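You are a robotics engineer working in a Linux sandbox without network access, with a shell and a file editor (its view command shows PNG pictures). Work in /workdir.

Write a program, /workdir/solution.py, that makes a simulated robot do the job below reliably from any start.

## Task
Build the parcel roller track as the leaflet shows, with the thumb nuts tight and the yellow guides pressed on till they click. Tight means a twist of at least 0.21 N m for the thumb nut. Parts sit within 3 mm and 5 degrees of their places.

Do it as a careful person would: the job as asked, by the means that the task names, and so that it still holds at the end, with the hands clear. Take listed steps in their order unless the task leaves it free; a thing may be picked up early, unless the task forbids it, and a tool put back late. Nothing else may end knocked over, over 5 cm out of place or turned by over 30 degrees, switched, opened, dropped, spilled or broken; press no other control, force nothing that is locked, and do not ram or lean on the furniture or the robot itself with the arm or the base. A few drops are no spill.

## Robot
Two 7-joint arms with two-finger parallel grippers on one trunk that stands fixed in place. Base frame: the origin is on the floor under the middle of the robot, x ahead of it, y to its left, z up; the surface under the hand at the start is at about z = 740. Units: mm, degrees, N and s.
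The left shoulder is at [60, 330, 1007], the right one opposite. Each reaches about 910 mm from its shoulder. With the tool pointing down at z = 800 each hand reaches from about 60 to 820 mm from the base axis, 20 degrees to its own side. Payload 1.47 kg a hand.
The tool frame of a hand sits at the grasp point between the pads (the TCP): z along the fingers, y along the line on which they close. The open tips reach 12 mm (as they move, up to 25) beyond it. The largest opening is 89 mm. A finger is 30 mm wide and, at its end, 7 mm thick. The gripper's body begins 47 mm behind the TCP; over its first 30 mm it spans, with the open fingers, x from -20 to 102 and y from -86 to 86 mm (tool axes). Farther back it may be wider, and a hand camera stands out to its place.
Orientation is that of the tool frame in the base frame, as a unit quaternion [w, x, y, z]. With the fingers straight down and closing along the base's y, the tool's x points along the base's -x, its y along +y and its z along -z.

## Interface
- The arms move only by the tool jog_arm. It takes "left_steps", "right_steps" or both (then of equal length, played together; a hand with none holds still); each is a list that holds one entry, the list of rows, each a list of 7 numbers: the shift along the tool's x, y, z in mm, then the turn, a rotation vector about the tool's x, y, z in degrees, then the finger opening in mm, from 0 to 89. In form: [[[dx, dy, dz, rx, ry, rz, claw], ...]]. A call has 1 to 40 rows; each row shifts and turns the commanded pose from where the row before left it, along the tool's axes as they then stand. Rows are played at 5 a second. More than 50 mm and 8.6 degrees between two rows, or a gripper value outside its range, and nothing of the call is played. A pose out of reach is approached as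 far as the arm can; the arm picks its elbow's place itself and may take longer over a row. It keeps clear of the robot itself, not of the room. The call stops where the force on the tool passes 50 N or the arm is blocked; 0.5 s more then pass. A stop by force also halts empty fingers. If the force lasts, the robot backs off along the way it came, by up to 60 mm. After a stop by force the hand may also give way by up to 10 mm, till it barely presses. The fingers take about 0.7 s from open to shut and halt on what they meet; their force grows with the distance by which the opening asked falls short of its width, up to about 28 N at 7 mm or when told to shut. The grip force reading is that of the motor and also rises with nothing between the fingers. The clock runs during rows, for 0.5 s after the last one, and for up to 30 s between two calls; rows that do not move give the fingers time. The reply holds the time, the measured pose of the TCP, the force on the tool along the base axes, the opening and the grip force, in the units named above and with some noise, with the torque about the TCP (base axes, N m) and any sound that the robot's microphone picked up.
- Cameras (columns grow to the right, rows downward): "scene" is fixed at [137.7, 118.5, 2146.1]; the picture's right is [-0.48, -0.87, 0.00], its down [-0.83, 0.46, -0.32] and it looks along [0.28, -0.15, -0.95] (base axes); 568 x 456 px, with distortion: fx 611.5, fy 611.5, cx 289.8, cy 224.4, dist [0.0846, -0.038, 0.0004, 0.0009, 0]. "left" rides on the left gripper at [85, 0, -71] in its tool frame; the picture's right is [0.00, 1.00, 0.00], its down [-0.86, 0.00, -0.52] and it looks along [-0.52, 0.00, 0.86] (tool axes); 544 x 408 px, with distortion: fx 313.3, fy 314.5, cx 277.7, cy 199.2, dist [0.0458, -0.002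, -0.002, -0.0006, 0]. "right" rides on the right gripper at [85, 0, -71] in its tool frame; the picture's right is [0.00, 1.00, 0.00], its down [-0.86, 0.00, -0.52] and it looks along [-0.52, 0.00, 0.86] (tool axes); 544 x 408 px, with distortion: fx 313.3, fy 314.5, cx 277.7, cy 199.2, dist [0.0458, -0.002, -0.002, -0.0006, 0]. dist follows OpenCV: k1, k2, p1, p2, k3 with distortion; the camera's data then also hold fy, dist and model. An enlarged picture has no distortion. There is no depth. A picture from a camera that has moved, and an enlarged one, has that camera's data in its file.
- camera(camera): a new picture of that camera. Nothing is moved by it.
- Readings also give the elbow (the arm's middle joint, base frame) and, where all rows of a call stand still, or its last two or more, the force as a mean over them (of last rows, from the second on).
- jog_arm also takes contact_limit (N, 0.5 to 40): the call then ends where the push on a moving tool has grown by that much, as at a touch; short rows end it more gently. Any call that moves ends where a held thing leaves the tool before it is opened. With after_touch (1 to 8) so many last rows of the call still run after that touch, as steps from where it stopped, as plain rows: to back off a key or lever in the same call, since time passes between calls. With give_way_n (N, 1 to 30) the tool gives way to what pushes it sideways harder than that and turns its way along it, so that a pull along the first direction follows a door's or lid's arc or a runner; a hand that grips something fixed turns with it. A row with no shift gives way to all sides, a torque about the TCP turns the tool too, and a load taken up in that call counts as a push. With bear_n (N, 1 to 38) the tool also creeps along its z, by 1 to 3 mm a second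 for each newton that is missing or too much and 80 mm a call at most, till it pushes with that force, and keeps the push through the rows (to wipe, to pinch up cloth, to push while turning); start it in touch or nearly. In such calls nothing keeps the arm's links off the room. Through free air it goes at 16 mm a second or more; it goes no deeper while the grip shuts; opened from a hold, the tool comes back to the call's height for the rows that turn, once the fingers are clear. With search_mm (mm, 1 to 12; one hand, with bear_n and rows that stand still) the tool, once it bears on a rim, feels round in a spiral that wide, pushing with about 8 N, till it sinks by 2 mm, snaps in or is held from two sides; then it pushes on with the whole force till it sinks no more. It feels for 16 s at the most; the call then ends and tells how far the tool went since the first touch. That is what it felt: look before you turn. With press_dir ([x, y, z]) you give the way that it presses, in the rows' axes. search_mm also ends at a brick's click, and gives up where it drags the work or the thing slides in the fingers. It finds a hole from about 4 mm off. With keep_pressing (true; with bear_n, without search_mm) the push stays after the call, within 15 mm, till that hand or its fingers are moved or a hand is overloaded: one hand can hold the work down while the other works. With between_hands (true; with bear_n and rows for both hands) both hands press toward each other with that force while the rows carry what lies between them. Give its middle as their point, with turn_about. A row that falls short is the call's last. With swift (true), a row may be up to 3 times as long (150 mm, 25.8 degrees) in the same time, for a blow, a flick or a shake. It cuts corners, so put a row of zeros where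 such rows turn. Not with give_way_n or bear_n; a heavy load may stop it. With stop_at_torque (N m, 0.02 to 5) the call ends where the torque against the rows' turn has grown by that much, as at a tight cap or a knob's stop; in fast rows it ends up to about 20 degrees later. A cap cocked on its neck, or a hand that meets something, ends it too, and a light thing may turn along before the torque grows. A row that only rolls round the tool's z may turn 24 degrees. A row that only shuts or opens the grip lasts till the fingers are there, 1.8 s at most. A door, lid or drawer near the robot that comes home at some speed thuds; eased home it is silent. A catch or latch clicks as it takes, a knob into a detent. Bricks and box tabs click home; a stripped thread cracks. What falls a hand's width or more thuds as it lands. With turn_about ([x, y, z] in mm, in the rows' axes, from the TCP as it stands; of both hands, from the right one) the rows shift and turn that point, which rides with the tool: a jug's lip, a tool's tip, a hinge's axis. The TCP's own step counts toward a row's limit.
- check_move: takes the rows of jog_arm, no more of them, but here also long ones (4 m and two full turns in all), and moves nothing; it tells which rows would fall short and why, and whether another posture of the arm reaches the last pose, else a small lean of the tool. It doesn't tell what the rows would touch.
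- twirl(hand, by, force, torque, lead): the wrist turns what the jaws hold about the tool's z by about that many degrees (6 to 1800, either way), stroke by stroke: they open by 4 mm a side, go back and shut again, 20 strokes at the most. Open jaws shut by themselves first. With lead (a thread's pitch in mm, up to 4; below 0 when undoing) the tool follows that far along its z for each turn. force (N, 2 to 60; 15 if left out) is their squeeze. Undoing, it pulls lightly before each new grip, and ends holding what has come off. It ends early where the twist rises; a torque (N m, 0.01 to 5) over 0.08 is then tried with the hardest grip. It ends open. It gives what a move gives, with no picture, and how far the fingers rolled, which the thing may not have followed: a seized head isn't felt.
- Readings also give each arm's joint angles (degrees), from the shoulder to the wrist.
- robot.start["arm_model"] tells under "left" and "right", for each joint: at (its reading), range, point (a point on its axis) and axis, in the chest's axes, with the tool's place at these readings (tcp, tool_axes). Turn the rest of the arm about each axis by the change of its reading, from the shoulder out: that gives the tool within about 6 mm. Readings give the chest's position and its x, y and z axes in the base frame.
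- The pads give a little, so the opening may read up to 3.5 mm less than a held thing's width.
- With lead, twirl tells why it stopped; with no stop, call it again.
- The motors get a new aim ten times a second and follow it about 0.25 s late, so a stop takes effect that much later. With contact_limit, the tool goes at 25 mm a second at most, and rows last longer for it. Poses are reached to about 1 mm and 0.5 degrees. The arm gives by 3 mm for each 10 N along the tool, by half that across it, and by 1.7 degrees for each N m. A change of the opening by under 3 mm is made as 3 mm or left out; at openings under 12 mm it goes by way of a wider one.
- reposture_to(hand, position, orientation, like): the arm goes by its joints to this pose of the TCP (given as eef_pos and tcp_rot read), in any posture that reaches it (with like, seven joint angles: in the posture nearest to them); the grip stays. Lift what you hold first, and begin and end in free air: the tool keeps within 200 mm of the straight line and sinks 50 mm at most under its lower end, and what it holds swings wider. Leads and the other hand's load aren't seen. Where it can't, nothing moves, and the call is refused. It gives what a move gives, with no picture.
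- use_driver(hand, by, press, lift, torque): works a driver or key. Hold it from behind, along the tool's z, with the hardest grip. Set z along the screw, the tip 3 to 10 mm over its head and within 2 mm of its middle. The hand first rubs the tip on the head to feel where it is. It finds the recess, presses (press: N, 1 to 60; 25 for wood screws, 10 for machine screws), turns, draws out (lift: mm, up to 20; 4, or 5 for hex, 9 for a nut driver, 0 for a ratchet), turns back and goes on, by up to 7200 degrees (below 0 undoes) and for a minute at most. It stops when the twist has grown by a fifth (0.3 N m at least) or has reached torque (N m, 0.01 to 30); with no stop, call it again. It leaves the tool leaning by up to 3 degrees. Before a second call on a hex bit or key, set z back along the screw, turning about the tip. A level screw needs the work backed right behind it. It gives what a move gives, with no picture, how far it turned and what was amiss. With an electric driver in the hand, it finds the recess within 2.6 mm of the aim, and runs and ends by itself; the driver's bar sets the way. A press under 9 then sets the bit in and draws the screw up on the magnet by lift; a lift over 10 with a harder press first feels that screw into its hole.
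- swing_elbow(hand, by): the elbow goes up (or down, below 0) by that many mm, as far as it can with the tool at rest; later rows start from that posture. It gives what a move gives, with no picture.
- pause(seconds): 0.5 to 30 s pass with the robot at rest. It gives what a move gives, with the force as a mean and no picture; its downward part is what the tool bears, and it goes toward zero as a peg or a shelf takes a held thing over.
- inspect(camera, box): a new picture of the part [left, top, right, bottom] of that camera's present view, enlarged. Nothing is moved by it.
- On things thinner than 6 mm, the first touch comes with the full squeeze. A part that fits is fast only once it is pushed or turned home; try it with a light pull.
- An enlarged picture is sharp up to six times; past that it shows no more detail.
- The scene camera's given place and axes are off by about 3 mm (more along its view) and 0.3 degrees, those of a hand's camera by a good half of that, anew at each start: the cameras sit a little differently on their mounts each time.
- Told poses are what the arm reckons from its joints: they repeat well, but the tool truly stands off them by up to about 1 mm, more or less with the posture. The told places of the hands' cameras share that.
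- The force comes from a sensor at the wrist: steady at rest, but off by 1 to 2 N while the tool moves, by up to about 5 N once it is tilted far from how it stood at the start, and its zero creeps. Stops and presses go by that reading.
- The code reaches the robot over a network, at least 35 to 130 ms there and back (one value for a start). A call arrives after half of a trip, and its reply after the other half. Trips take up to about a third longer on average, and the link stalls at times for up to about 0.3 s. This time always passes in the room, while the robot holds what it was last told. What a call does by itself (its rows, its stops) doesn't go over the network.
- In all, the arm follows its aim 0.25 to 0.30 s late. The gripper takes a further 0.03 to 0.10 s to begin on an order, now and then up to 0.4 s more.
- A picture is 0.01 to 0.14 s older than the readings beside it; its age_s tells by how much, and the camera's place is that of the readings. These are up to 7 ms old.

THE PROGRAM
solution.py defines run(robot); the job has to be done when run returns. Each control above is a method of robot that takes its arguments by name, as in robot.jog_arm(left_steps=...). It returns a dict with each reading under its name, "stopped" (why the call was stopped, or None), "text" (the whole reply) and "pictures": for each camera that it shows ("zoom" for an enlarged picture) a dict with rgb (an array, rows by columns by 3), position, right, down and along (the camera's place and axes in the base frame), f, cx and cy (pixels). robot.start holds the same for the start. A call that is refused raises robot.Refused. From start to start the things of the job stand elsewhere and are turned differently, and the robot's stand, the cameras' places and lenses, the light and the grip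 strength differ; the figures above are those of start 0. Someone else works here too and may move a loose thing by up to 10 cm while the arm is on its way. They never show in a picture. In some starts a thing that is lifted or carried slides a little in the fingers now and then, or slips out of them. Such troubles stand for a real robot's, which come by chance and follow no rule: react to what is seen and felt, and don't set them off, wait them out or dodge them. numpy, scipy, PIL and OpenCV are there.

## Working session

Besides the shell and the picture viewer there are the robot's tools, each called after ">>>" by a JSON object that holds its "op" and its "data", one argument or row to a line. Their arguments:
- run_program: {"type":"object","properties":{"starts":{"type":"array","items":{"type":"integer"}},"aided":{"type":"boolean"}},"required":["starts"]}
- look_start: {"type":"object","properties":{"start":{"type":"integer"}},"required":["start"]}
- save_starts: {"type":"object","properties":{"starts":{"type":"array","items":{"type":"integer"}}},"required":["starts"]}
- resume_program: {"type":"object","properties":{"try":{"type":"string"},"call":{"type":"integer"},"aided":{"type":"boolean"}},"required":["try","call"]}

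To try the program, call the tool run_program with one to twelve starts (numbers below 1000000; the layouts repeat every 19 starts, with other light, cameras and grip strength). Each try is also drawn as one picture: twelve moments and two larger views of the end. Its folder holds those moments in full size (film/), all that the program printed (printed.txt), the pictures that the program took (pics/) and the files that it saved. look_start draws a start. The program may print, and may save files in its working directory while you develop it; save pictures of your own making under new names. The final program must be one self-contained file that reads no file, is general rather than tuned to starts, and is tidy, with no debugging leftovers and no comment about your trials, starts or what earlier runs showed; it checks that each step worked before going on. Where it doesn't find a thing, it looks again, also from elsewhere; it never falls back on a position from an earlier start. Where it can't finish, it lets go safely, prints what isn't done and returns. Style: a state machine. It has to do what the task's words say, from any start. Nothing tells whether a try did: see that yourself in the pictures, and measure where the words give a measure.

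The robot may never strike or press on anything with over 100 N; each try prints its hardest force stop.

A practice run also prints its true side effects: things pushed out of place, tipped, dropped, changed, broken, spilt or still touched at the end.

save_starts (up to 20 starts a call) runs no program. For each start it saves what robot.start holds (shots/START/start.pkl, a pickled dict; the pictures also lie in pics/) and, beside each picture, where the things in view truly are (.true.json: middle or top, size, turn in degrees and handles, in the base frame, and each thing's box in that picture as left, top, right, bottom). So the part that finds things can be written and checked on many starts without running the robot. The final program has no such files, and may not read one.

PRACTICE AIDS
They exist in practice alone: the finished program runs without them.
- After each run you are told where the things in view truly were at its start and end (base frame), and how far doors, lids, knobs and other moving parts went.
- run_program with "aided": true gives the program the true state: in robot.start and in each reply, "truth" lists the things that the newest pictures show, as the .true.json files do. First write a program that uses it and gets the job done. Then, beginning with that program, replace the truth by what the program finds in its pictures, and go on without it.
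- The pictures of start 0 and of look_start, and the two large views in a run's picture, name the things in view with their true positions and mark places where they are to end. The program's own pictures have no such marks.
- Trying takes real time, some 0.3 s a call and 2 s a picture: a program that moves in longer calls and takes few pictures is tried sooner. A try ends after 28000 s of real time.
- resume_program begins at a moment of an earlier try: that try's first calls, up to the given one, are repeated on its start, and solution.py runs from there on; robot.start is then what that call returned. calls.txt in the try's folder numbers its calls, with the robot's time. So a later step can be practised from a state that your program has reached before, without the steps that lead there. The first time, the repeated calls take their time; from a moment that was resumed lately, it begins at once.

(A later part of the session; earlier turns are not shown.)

>>> {"op": "run_program", "data": {
  "starts": [134,42,49,54,52,43],
  "aided": true
}}

```text
start 134: the program ran to its end; ended at 655 s after 446 calls; force stops 0; side effects: none; picture: runs/029_start134/film.png
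truly, at the start (base frame, mm): notched rail middle [685.0, -205.0, 766.0], turned 0.0 degrees; notched rail middle [685.0, -265.0, 766.0], turned 0.0 degrees; steel roller middle [773.0, 270.0, 761.0], turned -90.0 degrees; steel roller middle [597.0, 270.0, 761.0], turned -90.0 degrees; steel roller middle [773.0, 328.0, 761.0], turned -90.0 degrees; steel roller middle [597.0, 328.0, 761.0], turned -90.0 degrees; steel roller middle [773.0, 386.0, 761.0], turned -90.0 degrees; steel roller middle [597.0, 386.0, 761.0], turned -90.0 degrees; steel roller middle [773.0, 444.0, 761.0], turned -90.0 degrees; end stop middle [570.0, -110.0, 780.0], turned -90.0 degrees; side guide middle [685.0, -325.0, 759.0], turned 0.0 degrees; side guide middle [782.0, -353.0, 759.0], turned 180.0 degrees; thumb nut middle [586.0, 34.0, 767.0], turned 4.0 degrees; thumb nut middle [496.0, -87.0, 758.0], turned -170.0 degrees; thumb nut middle [528.0, 48.0, 767.0], turned 173.0 degrees; thumb nut middle [510.0, -17.0, 767.0], turned -161.0 degrees
truly, at the end (base frame, mm): notched rail middle [809.0, 33.0, 773.0], turned -87.0 degrees; notched rail middle [677.0, 27.0, 773.0], turned 93.0 degrees; steel roller middle [773.0, 270.0, 761.0], turned -90.0 degrees; steel roller middle [597.0, 270.0, 761.0], turned -90.0 degrees; steel roller middle [773.0, 328.0, 761.0], turned -90.0 degrees; steel roller middle [597.0, 328.0, 761.0], turned -90.0 degrees; steel roller middle [773.0, 386.0, 761.0], turned -90.0 degrees; steel roller middle [597.0, 386.0, 761.0], turned -90.0 degrees; steel roller middle [773.0, 444.0, 761.0], turned -90.0 degrees; end stop middle [570.0, -110.0, 780.0], turned -90.0 degrees; side guide middle [685.0, -325.0, 759.0], turned 0.0 degrees; side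 guide middle [782.0, -353.0, 759.0], turned 180.0 degrees; thumb nut middle [586.0, 34.0, 767.0], turned 4.0 degrees; thumb nut middle [496.0, -87.0, 758.0], turned -170.0 degrees; thumb nut middle [528.0, 48.0, 767.0], turned 173.0 degrees; thumb nut middle [817.0, -118.0, 778.0], turned 152.0 degrees
Trouble in TIGHTEN: the thumb nut is not between the fingers
Trouble in TIGHTEN: the right arm stopped: stopped in row 9 (right hand): the held thing left the tool; the commanded pose is now the measured one
Trouble in TIGHTEN: the right arm stopped: stopped in row 9 (right hand): the held thing left the tool; the commanded pose is now the measured one
Trouble in TIGHTEN: no hand can turn the thumb nut
Trouble in TIGHTEN: no hand can turn the thumb nut
Trouble in TIGHTEN: no hand can turn the thumb nut
Trouble in TIGHTEN: no hand can turn the thumb nut
Trouble in TIGHTEN: no hand can turn the thumb nut
Trouble in TIGHTEN: no hand can turn the thumb nut
t=655 calls=446 pics=246 cpu=117 troubles=9 done=xx.............. []

start 42: the program ran to its end; ended at 1184 s after 569 calls; force stops 0; side effects: none; picture: runs/029_start42/film.png
truly, at the start (base frame, mm): notched rail middle [585.0, -305.0, 766.0], turned 0.0 degrees; notched rail middle [659.0, -372.0, 766.0], turned 2.0 degrees; steel roller middle [673.0, 170.0, 761.0], turned -90.0 degrees; steel roller middle [497.0, 170.0, 761.0], turned -90.0 degrees; steel roller middle [673.0, 228.0, 761.0], turned -90.0 degrees; steel roller middle [497.0, 228.0, 761.0], turned -90.0 degrees; steel roller middle [673.0, 286.0, 761.0], turned -90.0 degrees; steel roller middle [497.0, 286.0, 761.0], turned -90.0 degrees; steel roller middle [673.0, 344.0, 761.0], turned -90.0 degrees; end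 stop middle [470.0, -210.0, 780.0], turned -90.0 degrees; side guide middle [585.0, -425.0, 759.0], turned 0.0 degrees; side guide middle [566.0, -543.0, 747.0], turned 3.0 degrees; thumb nut middle [513.0, 119.0, 767.0], turned 65.0 degrees; thumb nut middle [407.0, 1.0, 767.0], turned 70.0 degrees; thumb nut middle [426.0, -71.0, 767.0], turned -87.0 degrees; thumb nut middle [503.0, -63.0, 767.0], turned -88.0 degrees
truly, at the end (base frame, mm): notched rail middle [569.0, -70.0, 773.0], turned 90.0 degrees; notched rail middle [700.0, -69.0, 773.0], turned 90.0 degrees; steel roller middle [634.0, -184.0, 778.0], turned -90.0 degrees; steel roller middle [634.0, -145.0, 778.0], turned -90.0 degrees; steel roller middle [634.0, -108.0, 778.0], turned -90.0 degrees; steel roller middle [634.0, -69.0, 778.0], turned -90.0 degrees; steel roller middle [634.0, -31.0, 778.0], turned -90.0 degrees; steel roller middle [633.0, 6.0, 778.0], turned -90.0 degrees; steel roller middle [634.0, 44.0, 778.0], turned -90.0 degrees; end stop middle [635.0, -221.0, 787.0], turned -90.0 degrees; side guide middle [700.0, -69.0, 796.0], turned -90.0 degrees; side guide middle [569.0, -70.0, 796.0], turned 90.0 degrees; thumb nut middle [700.0, 82.0, 778.0], turned -18.0 degrees; thumb nut middle [568.0, 82.0, 778.0], turned 48.0 degrees; thumb nut middle [568.0, -222.0, 778.0], turned -128.0 degrees; thumb nut middle [700.0, -222.0, 778.0], turned -130.0 degrees
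Trouble in GRIP: the fingers shut to 0.0 mm on the thumb nut
Trouble in PLACE: the right arm stopped: stopped in row 5 (right hand): the held thing left the tool; the commanded pose is now the measured one
t=1184 calls=569 pics=156 cpu=92 troubles=2 done=xxxxxxxxxxxxxxxx []

start 49: the program ran to its end; ended at 1184 s after 585 calls; force stops 0; side effects: none; picture: runs/029_start49/film.png
truly, at the start (base frame, mm): notched rail middle [635.0, -305.0, 766.0], turned 0.0 degrees; notched rail middle [635.0, -365.0, 766.0], turned 0.0 degrees; steel roller middle [723.0, 170.0, 761.0], turned -90.0 degrees; steel roller middle [547.0, 170.0, 761.0], turned -90.0 degrees; steel roller middle [723.0, 228.0, 761.0], turned -90.0 degrees; steel roller middle [547.0, 228.0, 761.0], turned -90.0 degrees; steel roller middle [723.0, 286.0, 761.0], turned -90.0 degrees; steel roller middle [547.0, 286.0, 761.0], turned -90.0 degrees; steel roller middle [723.0, 344.0, 761.0], turned -90.0 degrees; end stop middle [520.0, -210.0, 780.0], turned -90.0 degrees; side guide middle [709.0, -456.0, 759.0], turned -170.0 degrees; side guide middle [705.0, -560.0, 750.0], turned 171.0 degrees; thumb nut middle [546.0, 341.0, 767.0], turned 36.0 degrees; thumb nut middle [520.0, 2.0, 767.0], turned 90.0 degrees; thumb nut middle [494.0, 50.0, 767.0], turned -17.0 degrees; thumb nut middle [569.0, -252.0, 767.0], turned -100.0 degrees
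truly, at the end (base frame, mm): notched rail middle [750.0, -69.0, 773.0], turned 90.0 degrees; notched rail middle [618.0, -71.0, 773.0], turned 90.0 degrees; steel roller middle [683.0, -184.0, 778.0], turned -89.0 degrees; steel roller middle [683.0, -146.0, 778.0], turned -89.0 degrees; steel roller middle [683.0, -108.0, 778.0], turned -89.0 degrees; steel roller middle [684.0, -70.0, 778.0], turned -89.0 degrees; steel roller middle [684.0, -32.0, 778.0], turned -89.0 degrees; steel roller middle [684.0, 6.0, 778.0], turned -89.0 degrees; steel roller middle [684.0, 44.0, 778.0], turned -90.0 degrees; end stop middle [685.0, -222.0, 787.0], turned -90.0 degrees; side guide middle [750.0, -69.0, 796.0], turned -90.0 degrees; side guide middle [618.0, -71.0, 796.0], turned 90.0 degrees; thumb nut middle [750.0, 82.0, 778.0], turned -35.0 degrees; thumb nut middle [618.0, -222.0, 778.0], turned 52.0 degrees; thumb nut middle [618.0, 82.0, 778.0], turned -41.0 degrees; thumb nut middle [750.0, -222.0, 778.0], turned -123.0 degrees
Trouble in GRIP: the fingers shut to 0.0 mm on the rail
t=1184 calls=585 pics=175 cpu=113 troubles=1 done=xxxxxxxxxxxxxxxx []

start 54: the program ran to its end; ended at 745 s after 384 calls; force stops 0; side effects: track rail0 is still touched; picture: runs/029_start54/film.png
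truly, at the start (base frame, mm): notched rail middle [583.0, -566.0, 766.0], turned 179.0 degrees; notched rail middle [638.0, -416.0, 766.0], turned -176.0 degrees; steel roller middle [673.0, 120.0, 761.0], turned -90.0 degrees; steel roller middle [497.0, 120.0, 761.0], turned -90.0 degrees; steel roller middle [673.0, 178.0, 761.0], turned -90.0 degrees; steel roller middle [497.0, 178.0, 761.0], turned -90.0 degrees; steel roller middle [673.0, 236.0, 761.0], turned -90.0 degrees; steel roller middle [497.0, 236.0, 761.0], turned -90.0 degrees; steel roller middle [673.0, 294.0, 761.0], turned -90.0 degrees; end stop middle [470.0, -260.0, 780.0], turned -90.0 degrees; side guide middle [585.0, -475.0, 759.0], turned 0.0 degrees; side guide middle [585.0, -527.0, 759.0], turned 0.0 degrees; thumb nut middle [411.0, 60.0, 767.0], turned -132.0 degrees; thumb nut middle [480.0, -328.0, 767.0], turned -159.0 degrees; thumb nut middle [407.0, -156.0, 767.0], turned -136.0 degrees; thumb nut middle [414.0, -58.0, 767.0], turned -61.0 degrees
truly, at the end (base frame, mm): notched rail middle [511.0, 28.0, 923.0], turned 165.0 degrees; notched rail middle [701.0, -120.0, 773.0], turned -90.0 degrees; steel roller middle [673.0, 120.0, 761.0], turned -90.0 degrees; steel roller middle [497.0, 120.0, 761.0], turned -90.0 degrees; steel roller middle [673.0, 178.0, 761.0], turned -90.0 degrees; steel roller middle [497.0, 178.0, 761.0], turned -90.0 degrees; steel roller middle [673.0, 236.0, 761.0], turned -90.0 degrees; steel roller middle [497.0, 236.0, 761.0], turned -90.0 degrees; steel roller middle [673.0, 294.0, 761.0], turned -90.0 degrees; end stop middle [488.0, -217.0, 762.0], turned 49.0 degrees; side guide middle [585.0, -475.0, 759.0], turned 0.0 degrees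; side guide middle [585.0, -527.0, 759.0], turned 0.0 degrees; thumb nut middle [411.0, 60.0, 767.0], turned -132.0 degrees; thumb nut middle [424.0, -451.0, 764.0], turned -91.0 degrees; thumb nut middle [194.0, 23.0, 59.0], turned -143.0 degrees; thumb nut middle [414.0, -58.0, 767.0], turned -61.0 degrees
Trouble in PLACE: the right arm stopped: stopped in row 12 (right hand): the held thing left the tool; the commanded pose is now the measured one
Trouble in TURN_OVER: the right arm stopped: stopped in row 6 (right hand): the held thing left the tool; the commanded pose is now the measured one
Trouble in TURN_OVER: the right arm stopped: stopped in row 6 (right hand): the held thing left the tool; the commanded pose is now the measured one
Trouble in TURN_OVER: the other hand missed the rail
Trouble in TURN_OVER: the other hand missed the rail
Trouble in TURN_OVER: the other hand missed the rail
Trouble in TURN_OVER: the other hand missed the rail
Trouble in TURN_OVER: the other hand missed the rail
Trouble in TURN_OVER: the other hand missed the rail
t=745 calls=384 pics=156 cpu=225 troubles=9 done=x............... []

start 52: the program ran to its end; ended at 1174 s after 564 calls; force stops 0; side effects: none; picture: runs/029_start52/film.png
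truly, at the start (base frame, mm): notched rail middle [585.0, -305.0, 766.0], turned 0.0 degrees; notched rail middle [585.0, -365.0, 766.0], turned 0.0 degrees; steel roller middle [673.0, 170.0, 761.0], turned -90.0 degrees; steel roller middle [497.0, 170.0, 761.0], turned -90.0 degrees; steel roller middle [673.0, 228.0, 761.0], turned -90.0 degrees; steel roller middle [497.0, 228.0, 761.0], turned -90.0 degrees; steel roller middle [673.0, 286.0, 761.0], turned -90.0 degrees; steel roller middle [497.0, 286.0, 761.0], turned -90.0 degrees; steel roller middle [673.0, 344.0, 761.0], turned -90.0 degrees; end stop middle [470.0, -210.0, 780.0], turned -90.0 degrees; side guide middle [585.0, -425.0, 759.0], turned 0.0 degrees; side guide middle [499.0, -527.0, 759.0], turned 150.0 degrees; thumb nut middle [419.0, -81.0, 767.0], turned 133.0 degrees; thumb nut middle [506.0, -87.0, 767.0], turned -96.0 degrees; thumb nut middle [408.0, -14.0, 767.0], turned -45.0 degrees; thumb nut middle [518.0, -34.0, 767.0], turned 16.0 degrees
truly, at the end (base frame, mm): notched rail middle [700.0, -70.0, 773.0], turned 90.0 degrees; notched rail middle [567.0, -70.0, 773.0], turned 90.0 degrees; steel roller middle [634.0, -185.0, 778.0], turned -90.0 degrees; steel roller middle [633.0, -147.0, 778.0], turned -90.0 degrees; steel roller middle [633.0, -108.0, 778.0], turned -90.0 degrees; steel roller middle [632.0, -70.0, 778.0], turned -90.0 degrees; steel roller middle [633.0, -32.0, 778.0], turned -90.0 degrees; steel roller middle [633.0, 5.0, 778.0], turned -90.0 degrees; steel roller middle [633.0, 44.0, 778.0], turned -90.0 degrees; end stop middle [634.0, -221.0, 787.0], turned -90.0 degrees; side guide middle [700.0, -70.0, 796.0], turned -90.0 degrees; side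 guide middle [567.0, -70.0, 796.0], turned -90.0 degrees; thumb nut middle [568.0, -222.0, 778.0], turned 81.0 degrees; thumb nut middle [700.0, -222.0, 778.0], turned -130.0 degrees; thumb nut middle [567.0, 82.0, 778.0], turned -97.0 degrees; thumb nut middle [699.0, 82.0, 778.0], turned -8.0 degrees
Trouble in PLACE: the left arm stopped: stopped in row 12 (left hand): the held thing left the tool; the commanded pose is now the measured one
Trouble in PLACE: the left arm stopped: stopped in row 11 (left hand): the held thing left the tool; the commanded pose is now the measured one
t=1174 calls=564 pics=156 cpu=97 troubles=2 done=xxxxxxxxxxxxxxxx []

start 43: the program ran to its end; ended at 1085 s after 512 calls; force stops 0; side effects: none; picture: runs/029_start43/film.png
truly, at the start (base frame, mm): notched rail middle [535.0, -255.0, 766.0], turned 0.0 degrees; notched rail middle [535.0, -315.0, 766.0], turned 0.0 degrees; steel roller middle [623.0, 220.0, 761.0], turned -90.0 degrees; steel roller middle [447.0, 220.0, 761.0], turned -90.0 degrees; steel roller middle [623.0, 278.0, 761.0], turned -90.0 degrees; steel roller middle [447.0, 278.0, 761.0], turned -90.0 degrees; steel roller middle [623.0, 336.0, 761.0], turned -90.0 degrees; steel roller middle [447.0, 336.0, 761.0], turned -90.0 degrees; steel roller middle [623.0, 394.0, 761.0], turned -90.0 degrees; end stop middle [420.0, -160.0, 780.0], turned -90.0 degrees; side guide middle [535.0, -375.0, 759.0], turned 0.0 degrees; side guide middle [622.0, -476.0, 758.0], turned -15.0 degrees; thumb nut middle [416.0, 163.0, 767.0], turned 153.0 degrees; thumb nut middle [404.0, 99.0, 767.0], turned 61.0 degrees; thumb nut middle [360.0, -168.0, 767.0], turned 136.0 degrees; thumb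 nut middle [397.0, -7.0, 767.0], turned 143.0 degrees
truly, at the end (base frame, mm): notched rail middle [650.0, -20.0, 773.0], turned 90.0 degrees; notched rail middle [519.0, -20.0, 773.0], turned 90.0 degrees; steel roller middle [585.0, -134.0, 778.0], turned -90.0 degrees; steel roller middle [584.0, -96.0, 778.0], turned -90.0 degrees; steel roller middle [584.0, -58.0, 778.0], turned -90.0 degrees; steel roller middle [584.0, -20.0, 778.0], turned -90.0 degrees; steel roller middle [584.0, 18.0, 778.0], turned -90.0 degrees; steel roller middle [584.0, 56.0, 778.0], turned -90.0 degrees; steel roller middle [584.0, 94.0, 778.0], turned -90.0 degrees; end stop middle [585.0, -172.0, 787.0], turned -90.0 degrees; side guide middle [519.0, -20.0, 796.0], turned 90.0 degrees; side guide middle [650.0, -20.0, 796.0], turned -90.0 degrees; thumb nut middle [650.0, 132.0, 778.0], turned 110.0 degrees; thumb nut middle [518.0, 132.0, 778.0], turned 17.0 degrees; thumb nut middle [518.0, -172.0, 778.0], turned 115.0 degrees; thumb nut middle [650.0, -172.0, 778.0], turned 84.0 degrees
t=1085 calls=512 pics=156 cpu=97 troubles=0 done=xxxxxxxxxxxxxxxx []
```

```bash
cd /workdir; python dev/sum.py 029_start134 | cut -c1-500; awk '/^TIGHTEN call/{n++} n>=1&&n<=3' runs/029_start134/log.txt | grep -v "^  found\|reposture\|camera" | cut -c1-200 | head -90
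```

```text
029_start134
 CALI#0 FIND#20 CHEC#32 T.73 SURV#35
  1 rail  #61 t61 c.63 l(-102,-20) c.67 H.69(.4,.1,.6) T.76 T.68 L.63[0.2 0.1 0.2]
  2 rail  #77 t109 c.58 r(-3,-10) c.58 H.71(.3,-.1,.1) T.78 T.62 L.59[0.4 0. 0.1] REVI#95
  3 b nut #97 t155 c.53 r(-7,-20) c.61 H.69(.9,.6,-.0) T.74 T.64 L.70[0.4 7. 0. ] TIGH#112 !!TIGHTEN: the thumb nut is not between the fingers RECO#134 CHEC#137 T.63 SURV#140 T.69 L.33[0.1 6.6 0. ] TIGH#193 !!TIGHTEN: the right arm stopped: stopped in row 9 ( RECO#197 CHEC#200 T.63 SURV#203 T.69 L.22[0.1 6. 0.1] TIGH#232 !!TIGHTEN: the right arm stopped: stopped in row 9 ( RECO#236 CHEC#239 T.64 SURV#242 T.69 L.32[0.2 5.4 0.1] TIGH#271 !!TIGHTEN: no hand can turn the thumb nut RECO#271 CHEC#274 
TIGHTEN call 112 t=179 cpu=35 slot 3 thumb nut
   #113 t=183.5 jog_arm r n=17  p=[795.0, -122.9, 842.2] F=[0.3, 0.1, -0.7] T=[-0.01, 0.01, 0.01] w=42.1  
   #114 t=185.5 jog_arm r n=7 {'contact_limit': 4.0} p=[794.9, -122.7, 817.3] F=[0.0, 0.1, -0.6] T=[-0.02, -0.02, 0.0] w=42.1  
   #115 t=186.4 jog_arm r n=2  p=[795.0, -122.6, 817.8] F=[0.2, 0.1, -0.7] T=[-0.01, -0.01, 0.0] w=42.1  
   #116 t=194.4 jog_arm r n=28  p=[794.8, -123.2, 817.9] F=[-2.3, -2.1, 1.0] T=[-0.23, -0.24, -0.01] w=31.6  
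   #117 t=203.0 jog_arm r n=28  p=[795.0, -123.0, 817.1] F=[-1.6, -0.6, 0.8] T=[-0.22, -0.24, -0.04] w=31.6  
   #118 t=211.8 jog_arm r n=28  p=[794.6, -123.6, 816.4] F=[-1.2, 0.3, 0.9] T=[-0.18, -0.13, -0.03] w=30.8  
   #119 t=220.3 jog_arm r n=28  p=[794.9, -123.1, 815.9] F=[-1.9, 0.0, 1.6] T=[-0.19, -0.24, -0.04] w=30.8  
   #120 t=229.4 jog_arm r n=28  p=[794.5, -123.6, 814.7] F=[-2.2, 0.4, 0.9] T=[-0.17, -0.23, -0.02] w=31.6  
   #121 t=238.0 jog_arm r n=28  p=[794.9, -123.1, 814.7] F=[1.3, 2.2, -0.3] T=[-0.06, -0.29, 0.03] w=31.6  
   #122 t=246.6 jog_arm r n=28  p=[794.5, -123.5, 813.6] F=[-1.5, -0.3, 0.7] T=[-0.12, -0.14, -0.02] w=30.8  
   #123 t=255.6 jog_arm r n=28  p=[794.3, -123.4, 813.4] F=[-1.8, -0.5, 1.9] T=[-0.14, -0.2, -0.04] w=30.8  
   #124 t=258.9 jog_arm r n=10  p=[794.7, -123.1, 812.6] F=[1.2, 2.6, 0.0] T=[-0.14, -0.28, -0.03] w=31.6  
   #125 t=262.3 jog_arm r n=10  p=[794.6, -123.4, 812.4] F=[-1.5, 0.3, 0.9] T=[-0.2, -0.14, -0.02] w=30.8  
   #126 t=265.7 jog_arm r n=10  p=[794.6, -123.3, 812.1] F=[-2.3, 0.2, 1.6] T=[-0.17, -0.23, -0.03] w=31.6  
   #127 t=269.0 jog_arm r n=10  p=[794.5, -123.5, 812.2] F=[-1.9, 0.3, 1.7] T=[-0.19, -0.17, -0.03] w=31.3  
   #128 t=272.4 jog_arm r n=10  p=[794.4, -122.8, 813.2] F=[2.5, 0.6, 2.5] T=[-0.09, -0.19, 0.04] w=30.8  
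   #129 t=275.8 jog_arm r n=10  p=[794.3, -123.3, 813.2] F=[-2.6, -0.8, 2.8] T=[-0.21, -0.23, 0.05] w=31.3  
   #130 t=279.6 jog_arm r n=10  p=[793.5, -123.3, 815.7] F=[-2.9, -1.1, 4.6] T=[-0.08, 0.01, 0.26] w=29.7  
   #131 t=283.4 jog_arm r n=10  p=[793.0, -124.0, 814.9] F=[-4.2, -1.4, 4.1] T=[-0.1, -0.15, 0.24] w=30.0  
   #132 t=287.1 jog_arm r n=10  p=[793.3, -123.4, 814.6] F=[-0.6, 0.5, 2.7] T=[-0.07, -0.15, 0.23] w=30.0  
   #133 t=291.1 jog_arm r n=10  p=[792.9, -123.8, 815.4] F=[-4.2, -1.5, 5.4] T=[-0.08, -0.12, 0.29] w=29.7  
   #134 t=294.9 jog_arm r n=10  p=[790.7, -123.3, 816.9] F=[-10.3, -1.4, 8.2] T=[-0.24, -0.24, 0.16] w=24.0  
PRINT Trouble in TIGHTEN: the thumb nut is not between the fingers
!! TROUBLE in TIGHTEN
RECOVER call 134 t=295 cpu=36 slot 3 thumb nut
   #135 t=297.7 jog_arm r n=2  p=[791.8, -125.1, 822.0] F=[0.1, 0.1, -0.5] T=[-0.02, 0.0, -0.01] w=30.0  
   #136 t=301.8 jog_arm r n=17  p=[521.8, -201.3, 960.2] F=[0.1, 0.0, -0.5] T=[0.01, 0.02, 0.0] w=88.8  
CHECK_BED call 137 t=304 cpu=36 slot 3 thumb nut
   #139 t=309.3 jog_arm r n=9  p=[677.2, 30.7, 908.6] F=[0.0, 0.1, -0.6] T=[-0.01, -0.04, -0.01] w=88.8  
  track match 0.63/616 change [0.24, -0.55, -0.12, 0.0, -0.0, 0.11] bed [735.7, 30.8, 755.9, 0.0, -0.0, -89.8]
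SURVEY call 140 t=309 cpu=37 slot 3 thumb nut
   #141 t=312.8 jog_arm r n=9  p=[474.7, -88.2, 960.4] F=[-0.4, 0.2, -0.4] T=[-0.02, -0.06, -0.01] w=88.8  
CHOOSE call 190 t=341 cpu=50 slot 3 thumb nut
CHECK call 190 t=341 cpu=50 slot 3 thumb nut
   #192 t=349.2 jog_arm r n=13  p=[757.7, -95.1, 851.1] F=[-0.1, 0.2, -0.1] T=[-0.02, -0.02, -0.01] w=88.8  
  track match 0.69/233 change [0.72, -0.25, 0.05, 0.0, 0.0, 0.17] bed [735.5, 30.1, 755.9, 0.0, 0.0, -89.7]
  laid thumb nut match 0.33/41 off-home [0.1, -0.1, 6.6, -0.0, 0.0, 20.7] misfit [0.1 6.6 0. ]
TIGHTEN call 193 t=349 cpu=50 slot 3 thumb nut
   #194 t=355.1 jog_arm r n=25  p=[796.4, -123.4, 841.7] F=[-0.2, 0.4, -0.4] T=[-0.05, -0.04, -0.02] w=41.6  
   #195 t=357.1 jog_arm r n=7 {'contact_limit': 4.0} p=[796.6, -123.0, 817.2] F=[0.0, 0.6, -0.2] T=[-0.08, -0.01, -0.02] w=41.6  
   #196 t=358.1 jog_arm r n=2  p=[796.7, -123.4, 817.6] F=[-0.3, 0.6, -0.5] T=[-0.09, -0.07, -0.04] w=41.6  
   #197 t=361.1 jog_arm r n=28  p=[797.8, -124.6, 822.9] F=[-0.9, -0.1, 1.3] T=[-0.03, -0.04, -0.02] w=0.0 stopped in row 9 (right hand): the held thing left the tool; the commanded pose is now the me
PRINT Trouble in TIGHTEN: the right arm stopped: stopped in row 9 (right hand): the held thing left the tool; the commanded pose is now the measured one
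!! TROUBLE in TIGHTEN
RECOVER call 197 t=361 cpu=50 slot 3 thumb nut
   #198 t=362.3 jog_arm r n=2  p=[797.9, -125.0, 823.4] F=[0.1, -0.6, 1.4] T=[-0.06, -0.05, -0.02] w=5.7  
   #199 t=365.8 jog_arm r n=14  p=[522.8, -202.5, 959.0] F=[-0.3, 0.6, -0.3] T=[-0.08, -0.05, -0.01] w=88.3  
CHECK_BED call 200 t=367 cpu=50 slot 3 thumb nut
   #202 t=371.7 jog_arm r n=9  p=[677.4, 29.8, 908.4] F=[-0.6, 0.3, -0.8] T=[-0.04, -0.14, -0.03] w=88.3  
  track match 0.63/621 change [-0.63, -0.59, 0.01, 0.0, -0.0, 0.18] bed [738.6, 30.7, 756.0, 0.0, -0.0, -88.8]
SURVEY call 203 t=372 cpu=51 slot 3 thumb nut
   #204 t=375.0 jog_arm r n=9  p=[474.5, -87.5, 960.2] F=[0.0, 0.7, -0.2] T=[-0.09, 0.0, 0.0] w=88.3  
CHOOSE call 229 t=388 cpu=59 slot 3 thumb nut
CHECK call 229 t=388 cpu=59 slot 3 thumb nut
   #231 t=400.7 jog_arm r n=13  p=[762.7, -94.6, 851.1] F=[-0.1, 0.2, -0.8] T=[-0.06, -0.05, -0.03] w=88.3  
  track match 0.69/230 change [0.44, -0.45, 0.22, -0.0, 0.0, 0.14] bed [738.2, 30.3, 756.2, 0.0, -0.0, -88.6]
  laid thumb nut match 0.22/41 off-home [0.3, 0.1, 6.0, -0.0, 0.1, 28.7] misfit [0.1 6.  0.1]
TIGHTEN call 232 t=401 cpu=59 slot 3 thumb nut
   #233 t=406.6 jog_arm r n=25  p=[802.2, -121.0, 842.0] F=[0.1, 0.4, -0.5] T=[-0.05, 0.0, -0.02] w=42.1  
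   #234 t=408.6 jog_arm r n=7 {'contact_limit': 4.0} p=[802.4, -122.0, 816.9] F=[-0.2, 0.2, -0.2] T=[-0.03, -0.04, -0.01] w=42.1  
   #235 t=409.5 jog_arm r n=2  p=[802.4, -121.8, 817.0] F=[0.1, 0.5, -0.1] T=[-0.08, 0.02, -0.02] w=42.1  
   #236 t=412.1 jog_arm r n=28  p=[802.8, -122.1, 821.7] F=[-0.7, 0.2, 0.4] T=[-0.07, -0.03, -0.03] w=0.0 stopped in row 9 (right hand): the held thing left the tool; the commanded pose is now the mea
PRINT Trouble in TIGHTEN: the right arm stopped: stopped in row 9 (right hand): the held thing left the tool; the commanded pose is now the measured one
!! TROUBLE in TIGHTEN
RECOVER call 236 t=412 cpu=60 slot 3 thumb nut
   #237 t=413.3 jog_arm r n=2  p=[803.4, -122.2, 822.1] F=[0.0, 0.2, 0.8] T=[-0.07, -0.05, -0.03] w=5.7  
   #238 t=416.8 jog_arm r n=14  p=[522.6, -200.6, 959.7] F=[0.1, 0.9, -0.2] T=[-0.13, 0.02, 0.0] w=88.8  
CHECK_BED call 239 t=419 cpu=60 slot 3 thumb nut
   #241 t=425.0 jog_arm r n=9  p=[679.9, 29.6, 909.4] F=[-0.1, 0.6, -0.4] T=[-0.08, -0.04, -0.05] w=88.8  
  track match 0.64/626 change [-0.71, -0.61, 0.17, 0.0, -0.0, 0.16] bed [743.1, 31.1, 756.2, 0.0, -0.0, -87.0]
SURVEY call 242 t=425 cpu=61 slot 3 thumb nut
   #243 t=428.4 jog_arm r n=9  p=[475.7, -89.1, 960.4] F=[-0.5, 0.6, -0.6] T=[-0.08, -0.07, -0.01] w=88.8  
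CHOOSE call 268 t=441 cpu=72 slot 3 thumb nut
CHECK call 268 t=441 cpu=72 slot 3 thumb nut
   #270 t=457.5 jog_arm r n=13  p=[772.2, -91.5, 851.0] F=[-0.2, 0.3, -0.5] T=[-0.07, -0.05, -0.03] w=88.8  
  track match 0.69/220 change [0.64, 0.01, 0.12, 0.0, 0.0, 0.13] bed [743.1, 30.5, 756.3, 0.0, -0.0, -86.9]
  laid thumb nut match 0.32/41 off-home [0.1, 0.3, 5.5, -0.0, 0.1, 29.8] misfit [0.2 5.4 0.1]
```

```bash
cd /workdir && python dev/sum.py 029_start54 | cut -c1-400; awk '/^PLACE call/{n++} n>=2' runs/029_start54/log.txt | grep -v "reposture\|camera\|found roller\|found side\|found ---" | cut -c1-210 | head -120
```

```text
029_start54
 CALI#0 FIND#20 CHEC#32 T.74 SURV#35
  1 rail  #61 t58 c.65 r(0,0) c.63 H.58(-1.0,.5,.5) T.82 T.54 L.56[ 0.6 -0.6 0.1]
  2 rail  #77 t110 c.68 r(0,0) c.67 !!PLACE: the right arm stopped: stopped in row 12 (r RECO#86 CHEC#89 T.67 SURV#92
  2 rail  #142 t200 c.69
  2 rail  #145 t210 c.68 r(-102,20) c.65 TURN#153 !!TURN_OVER: the right arm stopped: stopped in row 6 RECO#155 CHEC#158 T.66 SURV#161
  2 rail  #187 t271 c.51
  2 rail  #190 t300 c.72 r(-102,20) c.68 TURN#198 !!TURN_OVER: the right arm stopped: stopped in row 6 RECO#200 CHEC#203 T.67 SURV#206
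  2 rail  #232 t368 c.68
  2 rail  #235 t403 c.67 r(-102,20) c.67 TURN#243 heard: thud, thud H.18(.0,.0,.0) !!TURN_OVER: the other hand missed the rail SET_#254 H.56(.9,-11.8,4.8)
  2 rail  #261 t465 c.62 r(-102,20) c.66 TURN#269 H.12(.0,.0,.0) !!TURN_OVER: the other hand missed the rail SET_#280 H.57(.3,-11.2,5.0)
  2 rail  #287 t526 c.64 r(-102,20) c.67 TURN#295 H.13(.0,.0,.0) !!TURN_OVER: the other hand missed the rail SET_#306 H.60(.4,-11.0,5.3)
  2 rail  #313 t586 c.64 r(-102,20) c.66 TURN#321 H.15(.0,.0,.0) !!TURN_OVER: the other hand missed the rail SET_#332 H.57(.5,-11.3,4.8)
  2 rail  #339 t643 c.62 r(-102,20) c.66 TURN#347 H.15(.0,.0,.0) !!TURN_OVER: the other hand missed the rail SET_#358 H.59(.1,-1.7,4.7)
  2 rail  #365 t701 c.63 r(-102,20) c.66 TURN#373 H.13(.0,.0,.0) !!TURN_OVER: the other hand missed the rail
PLACE call 85 t=132 cpu=32 slot 2 rail
   #86 t=134.9 jog_arm r n=27  p=[577.5, -396.8, 848.8] F=[0.2, 0.9, -0.1] T=[-0.1, 0.02, 0.01] w=0.0 stopped in row 12 (right hand): the held thing left the tool; the commanded pose is now the measured one 
PRINT Trouble in PLACE: the right arm stopped: stopped in row 12 (right hand): the held thing left the tool; the commanded pose is now the measured one
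!! TROUBLE in PLACE
RECOVER call 86 t=135 cpu=33 slot 2 rail
   #87 t=136.2 jog_arm r n=2  p=[577.6, -396.6, 848.6] F=[0.1, 0.0, 0.0] T=[0.01, 0.02, 0.01] w=6.0  
   #88 t=138.4 jog_arm r n=8  p=[536.2, -391.5, 959.9] F=[0.1, 0.1, -0.2] T=[0.0, 0.01, 0.0] w=88.3  
CHECK_BED call 89 t=141 cpu=33 slot 2 rail
   #91 t=145.4 jog_arm r n=6  p=[626.3, -120.7, 969.1] F=[-0.2, -0.2, -0.8] T=[0.01, -0.06, 0.01] w=88.3  
  track match 0.67/439 change [-0.43, -0.85, -0.0, -0.0, 0.0, -0.03] bed [634.2, -119.9, 756.0, -0.0, 0.0, -90.2]
SURVEY call 92 t=145 cpu=34 slot 2 rail
   #93 t=147.9 jog_arm r n=6  p=[509.7, -163.3, 960.5] F=[0.1, 0.1, -0.2] T=[-0.01, 0.01, 0.02] w=88.3  
  found end stop 0.76 lie 0 [468.5, -258.1, 780.0, 0.0, 0.0, -0.1]
  found rail 0.53 lie 1 [583.9, -366.7, 758.8, 16.7, 0.1, 18.3]
  found thumb nut 0.92 lie 0 [478.4, -326.1, 767.5, -0.0, -0.0, -68.3]
  found thumb nut 0.83 lie 0 [410.1, 58.5, 767.5, -0.0, -0.0, -101.5]
  found thumb nut 0.81 lie 0 [413.1, -59.8, 767.5, 0.0, 0.0, -91.0]
  found thumb nut 0.78 lie 0 [406.2, -157.6, 767.5, 0.0, 0.0, -47.0]
  found end stop 0.76 lie 0 [468.5, -258.1, 780.0, 0.0, 0.0, -0.1]
  found rail 0.53 lie 1 [583.9, -366.7, 758.8, 16.7, 0.1, 18.3]
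  found thumb nut 0.92 lie 0 [478.4, -326.1, 767.5, -0.0, -0.0, -68.3]
  found thumb nut 0.83 lie 0 [410.1, 58.5, 767.5, -0.0, -0.0, -101.5]
  found thumb nut 0.81 lie 0 [413.1, -59.8, 767.5, 0.0, 0.0, -91.0]
  found thumb nut 0.78 lie 0 [406.2, -157.6, 767.5, 0.0, 0.0, -47.0]
CHOOSE call 142 t=200 cpu=71 slot 2 rail
LOOK call 142 t=200 cpu=71 slot 2 rail
  plan TURN_OVER right cost 3.8 open 54 tool-in-part [-101.6, 0.0, 19.0, 180.0, 20.0, 180.0] grip [487.5, -398.5, 777.9, 180.0, 19.9, -161.7] goal [504.4, 0.0, 950.0, -45.0, 0.0, 180.0] slack 352,52
   #144 t=210.4 jog_arm r n=18  p=[590.0, -384.2, 914.9] F=[0.3, 0.5, 0.6] T=[-0.08, 0.02, 0.02] w=88.3  
  closely rail lie 1 match 0.69/210 [549.4, -380.8, 757.7, 16.7, 0.0, 18.1] from [549.3, -381.0, 757.0, 16.7, 0.0, 18.1]
CHOOSE call 145 t=210 cpu=78 slot 2 rail
LOOK call 145 t=210 cpu=78 slot 2 rail
  plan TURN_OVER right cost 3.6 open 54 tool-in-part [-101.6, -0.0, 20.2, 180.0, 20.0, 180.0] grip [452.8, -412.4, 777.9, 180.0, 20.0, -161.9] goal [504.4, 0.0, 950.0, -45.0, 0.0, 180.0] slack 382,52
   #146 t=218.8 jog_arm r n=4  p=[555.0, -397.6, 913.9] F=[0.6, 0.5, 0.5] T=[-0.07, 0.07, 0.04] w=88.3  
  closely rail lie 1 match 0.68/216 [549.4, -381.3, 757.7, 16.7, 0.0, 18.1] from [549.5, -381.3, 757.6, 16.7, 0.0, 18.1]
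APPROACH call 147 t=219 cpu=84 slot 2 rail
  plan TURN_OVER right cost 3.6 open 54 tool-in-part [-101.6, 0.0, 20.2, 180.0, 20.0, 180.0] grip [452.9, -412.9, 777.9, 180.0, 20.0, -161.9] goal [504.4, 0.0, 950.0, -45.0, 0.0, 180.0] slack 381,52
   #148 t=233.4 jog_arm r n=38  p=[453.3, -413.2, 840.5] F=[0.0, 0.0, -0.7] T=[0.0, -0.04, 0.0] w=53.5  
  closely rail lie 1 match 0.65/418 [549.5, -381.4, 757.8, 16.7, 0.0, 18.1] from [549.7, -381.4, 757.7, 16.7, 0.0, 18.1]
GRIP call 149 t=233 cpu=85 slot 2 rail
   #150 t=235.0 jog_arm r n=3  p=[453.4, -413.5, 805.5] F=[0.0, -0.1, -0.8] T=[0.01, -0.05, 0.0] w=53.5  
   #151 t=237.0 jog_arm r n=7 {'contact_limit': 4.0} p=[453.2, -413.1, 777.3] F=[-0.2, -0.2, -0.8] T=[0.02, -0.07, -0.01] w=53.5  
   #152 t=238.2 jog_arm r n=2  p=[453.1, -412.6, 777.6] F=[-0.5, 1.9, 1.0] T=[0.17, -0.08, -0.06] w=36.8  
   #153 t=239.7 jog_arm r n=4 {'contact_limit': np.float64(8.0)} p=[453.0, -413.3, 789.2] F=[-0.3, -0.4, -2.1] T=[0.03, -0.07, -0.02] w=35.2  
TURN_OVER call 153 t=240 cpu=85 slot 2 rail
   #154 t=241.3 jog_arm r n=5  p=[453.1, -413.4, 859.5] F=[-0.1, -0.2, -3.3] T=[-0.04, 0.15, 0.0] w=34.0  
   #155 t=243.1 jog_arm r n=25  p=[483.7, -332.2, 881.5] F=[0.0, 0.0, -0.4] T=[0.02, -0.02, -0.01] w=0.0 stopped in row 6 (right hand): the held thing left the tool; the commanded pose is now the measured one 
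PRINT Trouble in TURN_OVER: the right arm stopped: stopped in row 6 (right hand): the held thing left the tool; the commanded pose is now the measured one
!! TROUBLE in TURN_OVER
RECOVER call 155 t=243 cpu=85 slot 2 rail
   #156 t=244.3 jog_arm r n=2  p=[483.6, -332.2, 881.3] F=[0.1, 0.1, -0.4] T=[0.0, 0.0, 0.0] w=6.0  
   #157 t=249.0 jog_arm r n=20  p=[539.5, -332.2, 960.4] F=[0.0, 0.2, -0.3] T=[-0.03, -0.01, 0.0] w=88.8  
CHECK_BED call 158 t=251 cpu=85 slot 2 rail
   #160 t=256.1 jog_arm r n=6  p=[625.0, -119.6, 968.2] F=[-0.1, 0.2, -0.7] T=[-0.03, -0.05, -0.01] w=88.8  
  track match 0.66/441 change [0.04, 0.33, 0.04, -0.0, 0.0, 0.03] bed [634.5, -120.0, 756.0, -0.0, 0.0, -90.2]
SURVEY call 161 t=256 cpu=85 slot 2 rail
   #162 t=258.6 jog_arm r n=6  p=[509.8, -162.4, 959.6] F=[0.1, 0.1, -0.3] T=[-0.02, 0.01, -0.01] w=88.8  
  found end stop 0.78 lie 0 [468.8, -258.4, 780.0, 0.0, 0.0, -0.0]
  found rail 0.61 lie 1 [567.1, -336.4, 762.4, 16.7, -1.3, 16.8]
  found thumb nut 0.85 lie 0 [410.3, 58.9, 767.5, -0.0, -0.0, -101.4]
  found thumb nut 0.79 lie 0 [413.5, -59.3, 767.5, 0.0, -0.0, -91.0]
  found thumb nut 0.79 lie 0 [406.7, -157.1, 767.5, 0.0, 0.0, -47.3]
  found thumb nut 0.65 lie 0 [478.6, -326.3, 767.5, -0.0, 0.0, -68.6]
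CHOOSE call 187 t=271 cpu=108 slot 2 rail
LOOK call 187 t=271 cpu=108 slot 2 rail
  plan SET_DOWN right cost 8.3 open 54 tool-in-part [-0.0, 0.0, 16.0, 180.0, 0.0, 0.0] grip [566.7, -336.5, 778.4, 180.0, -1.3, 16.8] goal [543.4, -394.6, 762.0, 0.0, 0.0, -0.2] slack 214,228
   #189 t=299.7 jog_arm r n=13  p=[561.9, -319.0, 918.5] F=[-0.1, -0.1, -0.4] T=[-0.01, -0.03, 0.0] w=88.8  
  closely rail lie 1 match 0.51/201 [532.2, -348.7, 761.4, 16.6, -1.7, 16.7] from [532.1, -348.6, 760.4, 16.7, -1.3, 16.7]
CHOOSE call 190 t=300 cpu=117 slot 2 rail
LOOK call 190 t=300 cpu=117 slot 2 rail
  plan TURN_OVER right cost 3.5 open 54 tool-in-part [-101.6, -0.0, 19.6, 180.0, 20.0, 180.0] grip [434.4, -378.0, 778.1, 180.0, 21.7, -163.3] goal [504.4, 0.0, 950.0, -45.0, 0.0, 180.0] slack 414,52
   #191 t=313.3 jog_arm r n=26  p=[537.2, -365.4, 918.2] F=[0.2, 0.6, 0.6] T=[-0.1, 0.02, 0.02] w=88.8  
  closely rail lie 1 match 0.72/216 [531.9, -349.7, 761.3, 16.6, -1.5, 16.7] from [531.9, -349.6, 761.3, 16.6, -1.5, 16.7]
APPROACH call 192 t=313 cpu=125 slot 2 rail
  plan TURN_OVER right cost 3.5 open 54 tool-in-part [-101.6, 0.0, 19.4, 180.0, 20.0, 180.0] grip [434.1, -378.9, 778.0, -180.0, 21.5, -163.3] goal [504.4, 0.0, 950.0, -45.0, 0.0, 180.0] slack 414,52
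   #193 t=329.6 jog_arm r n=38  p=[434.5, -378.2, 841.1] F=[0.1, -0.2, -0.5] T=[0.02, -0.03, 0.0] w=54.0  
  closely rail lie 1 match 0.68/417 [531.8, -349.8, 761.3, 16.6, -1.7, 16.7] from [531.8, -349.9, 761.2, 16.6, -1.5, 16.7]
GRIP call 194 t=330 cpu=126 slot 2 rail
   #195 t=331.2 jog_arm r n=3  p=[434.2, -378.8, 805.7] F=[0.0, -0.1, -0.7] T=[0.02, -0.05, 0.0] w=54.0  
   #196 t=333.2 jog_arm r n=7 {'contact_limit': 4.0} p=[434.1, -378.8, 777.8] F=[-0.1, -0.1, -0.8] T=[0.04, -0.07, 0.01] w=54.0  
   #197 t=334.6 jog_arm r n=2  p=[433.3, -378.9, 777.8] F=[0.3, 0.1, 0.8] T=[0.08, -0.05, -0.11] w=36.8  
   #198 t=336.0 jog_arm r n=4 {'contact_limit': np.float64(7.8)} p=[433.2, -379.0, 788.9] F=[-0.3, -0.3, -2.0] T=[0.01, -0.04, -0.02] w=35.2  
TURN_OVER call 198 t=336 cpu=126 slot 2 rail
   #199 t=337.6 jog_arm r n=5  p=[433.4, -378.7, 859.3] F=[-0.2, 0.0, -2.9] T=[-0.06, 0.11, -0.02] w=34.0  
   #200 t=339.4 jog_arm r n=25  p=[466.2, -310.6, 879.2] F=[0.1, 0.3, -0.3] T=[-0.05, 0.0, -0.01] w=0.0 stopped in row 6 (right hand): the held thing left the tool; the commanded pose is now the measured one 
PRINT Trouble in TURN_OVER: the right arm stopped: stopped in row 6 (right hand): the held thing left the tool; the commanded pose is now the measured one
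!! TROUBLE in TURN_OVER
RECOVER call 200 t=339 cpu=126 slot 2 rail
   #201 t=340.6 jog_arm r n=2  p=[466.0, -310.6, 879.1] F=[-0.1, 0.1, -0.3] T=[-0.01, -0.03, -0.01] w=6.0  
   #202 t=345.3 jog_arm r n=20  p=[539.5, -306.5, 960.1] F=[0.1, 0.1, -0.2] T=[-0.01, 0.0, 0.0] w=88.8  
CHECK_BED call 203 t=347 cpu=126 slot 2 rail
   #205 t=352.4 jog_arm r n=6  p=[625.9, -120.6, 968.1] F=[0.0, -0.3, -0.8] T=[0.02, -0.04, -0.01] w=88.8  
  track match 0.67/439 change [-0.5, -0.56, -0.11, -0.0, 0.0, 0.09] bed [634.0, -119.5, 755.9, -0.0, 0.0, -90.1]
SURVEY call 206 t=352 cpu=127 slot 2 rail
   #207 t=354.9 jog_arm r n=6  p=[509.2, -163.2, 960.5] F=[0.2, 0.2, 0.1] T=[-0.02, 0.02, 0.0] w=88.8  
  found end stop 0.73 lie 0 [468.3, -258.3, 780.0, 0.0, 0.0, -0.2]
  found rail 0.60 lie 1 [568.9, -353.4, 758.6, 16.7, -0.2, -160.9]
  found thumb nut 0.82 lie 0 [410.5, 59.0, 767.5, -0.0, -0.0, -101.5]
  found thumb nut 0.81 lie 0 [413.7, -59.3, 767.5, -0.0, 0.0, -32.9]
  found thumb nut 0.80 lie 0 [406.9, -157.1, 767.5, 0.0, 0.0, -47.3]
  found thumb nut 0.53 lie 1 [470.7, -345.2, 761.2, -5.7, -15.5, -99.9]
CHOOSE call 232 t=368 cpu=168 slot 2 rail
LOOK call 232 t=368 cpu=168 slot 2 rail
  plan TURN_OVER right cost 0.8 open 54 tool-in-part [57.0, -0.0, 15.5, 180.0, 0.0, 180.0] grip [515.0, -372.0, 774.3, 180.0, 0.2, 19.1] goal [504.4, 0.0, 950.0, -45.0, 0.0, 180.0] slack 258,283
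   #234 t=403.2 jog_arm r n=12  p=[562.3, -337.1, 915.3] F=[-0.1, 0.0, -0.7] T=[-0.03, -0.04, 0.01] w=88.8  
  closely rail lie 1 match 0.68/206 [534.8, -367.2, 757.7, 16.7, -0.0, -161.0] from [534.9, -367.3, 758.4, 16.7, 0.0, -161.0]
CHOOSE call 235 t=403 cpu=175 slot 2 rail
LOOK call 235 t=403 cpu=175 slot 2 rail
  plan TURN_OVER right cost 2.5 open 47 tool-in-part [-101.6, 0.0, 20.2, 180.0, 20.0, 180.0] grip [630.8, -334.2, 777.9, 180.0, 20.0, 19.0] goal [504.4, 0.0, 950.0, -45.0, 0.0, 180.0] slack 60,52
   #236 t=412.2 jog_arm r n=4  p=[528.7, -350.6, 914.4] F=[-0.1, 0.1, -0.5] T=[-0.05, -0.03, 0.0] w=88.8  
  closely rail lie 1 match 0.67/215 [534.9, -367.2, 757.7, 16.7, 0.0, -161.0] from [534.9, -367.2, 757.7, 16.7, 0.0, -161.0]
APPROACH call 237 t=412 cpu=181 slot 2 rail
  plan TURN_OVER right cost 2.5 open 47 tool-in-part [-101.6, 0.0, 20.2, 180.0, 20.0, 180.0] grip [631.0, -334.1, 777.9, 180.0, 20.0, 19.0] goal [504.4, 0.0, 950.0, -45.0, 0.0, 180.0] slack 60,52
   #238 t=421.7 jog_arm r n=15  p=[630.9, -334.0, 840.5] F=[0.3, 0.7, 0.7] T=[-0.07, 0.0, 0.04] w=46.4  
  closely rail lie 1 match 0.67/419 [534.8, -366.9, 757.8, 16.7, -0.0, -160.9] from [534.6, -366.8, 757.6, 16.7, -0.0, -161.0]
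GRIP call 239 t=422 cpu=181 slot 2 rail
   #240 t=423.3 jog_arm r n=3  p=[630.5, -333.5, 805.9] F=[0.2, 0.6, 0.5] T=[-0.06, 0.0, 0.04] w=46.4  
   #241 t=425.3 jog_arm r n=7 {'contact_limit': 4.0} p=[631.3, -333.6, 777.6] F=[0.5, 0.7, 0.5] T=[-0.08, 0.02, 0.03] w=46.4  
   #242 t=426.5 jog_arm r n=2  p=[631.1, -333.7, 778.4] F=[-1.0, 0.0, 3.3] T=[-0.14, -0.05, -0.01] w=36.4  
   #243 t=427.9 jog_arm r n=4 {'contact_limit': np.float64(10.3)} p=[631.3, -333.4, 789.9] F=[0.2, 0.8, -0.8] T=[-0.07, 0.01, -0.02] w=35.5  
TURN_OVER call 243 t=428 cpu=182 slot 2 rail
```

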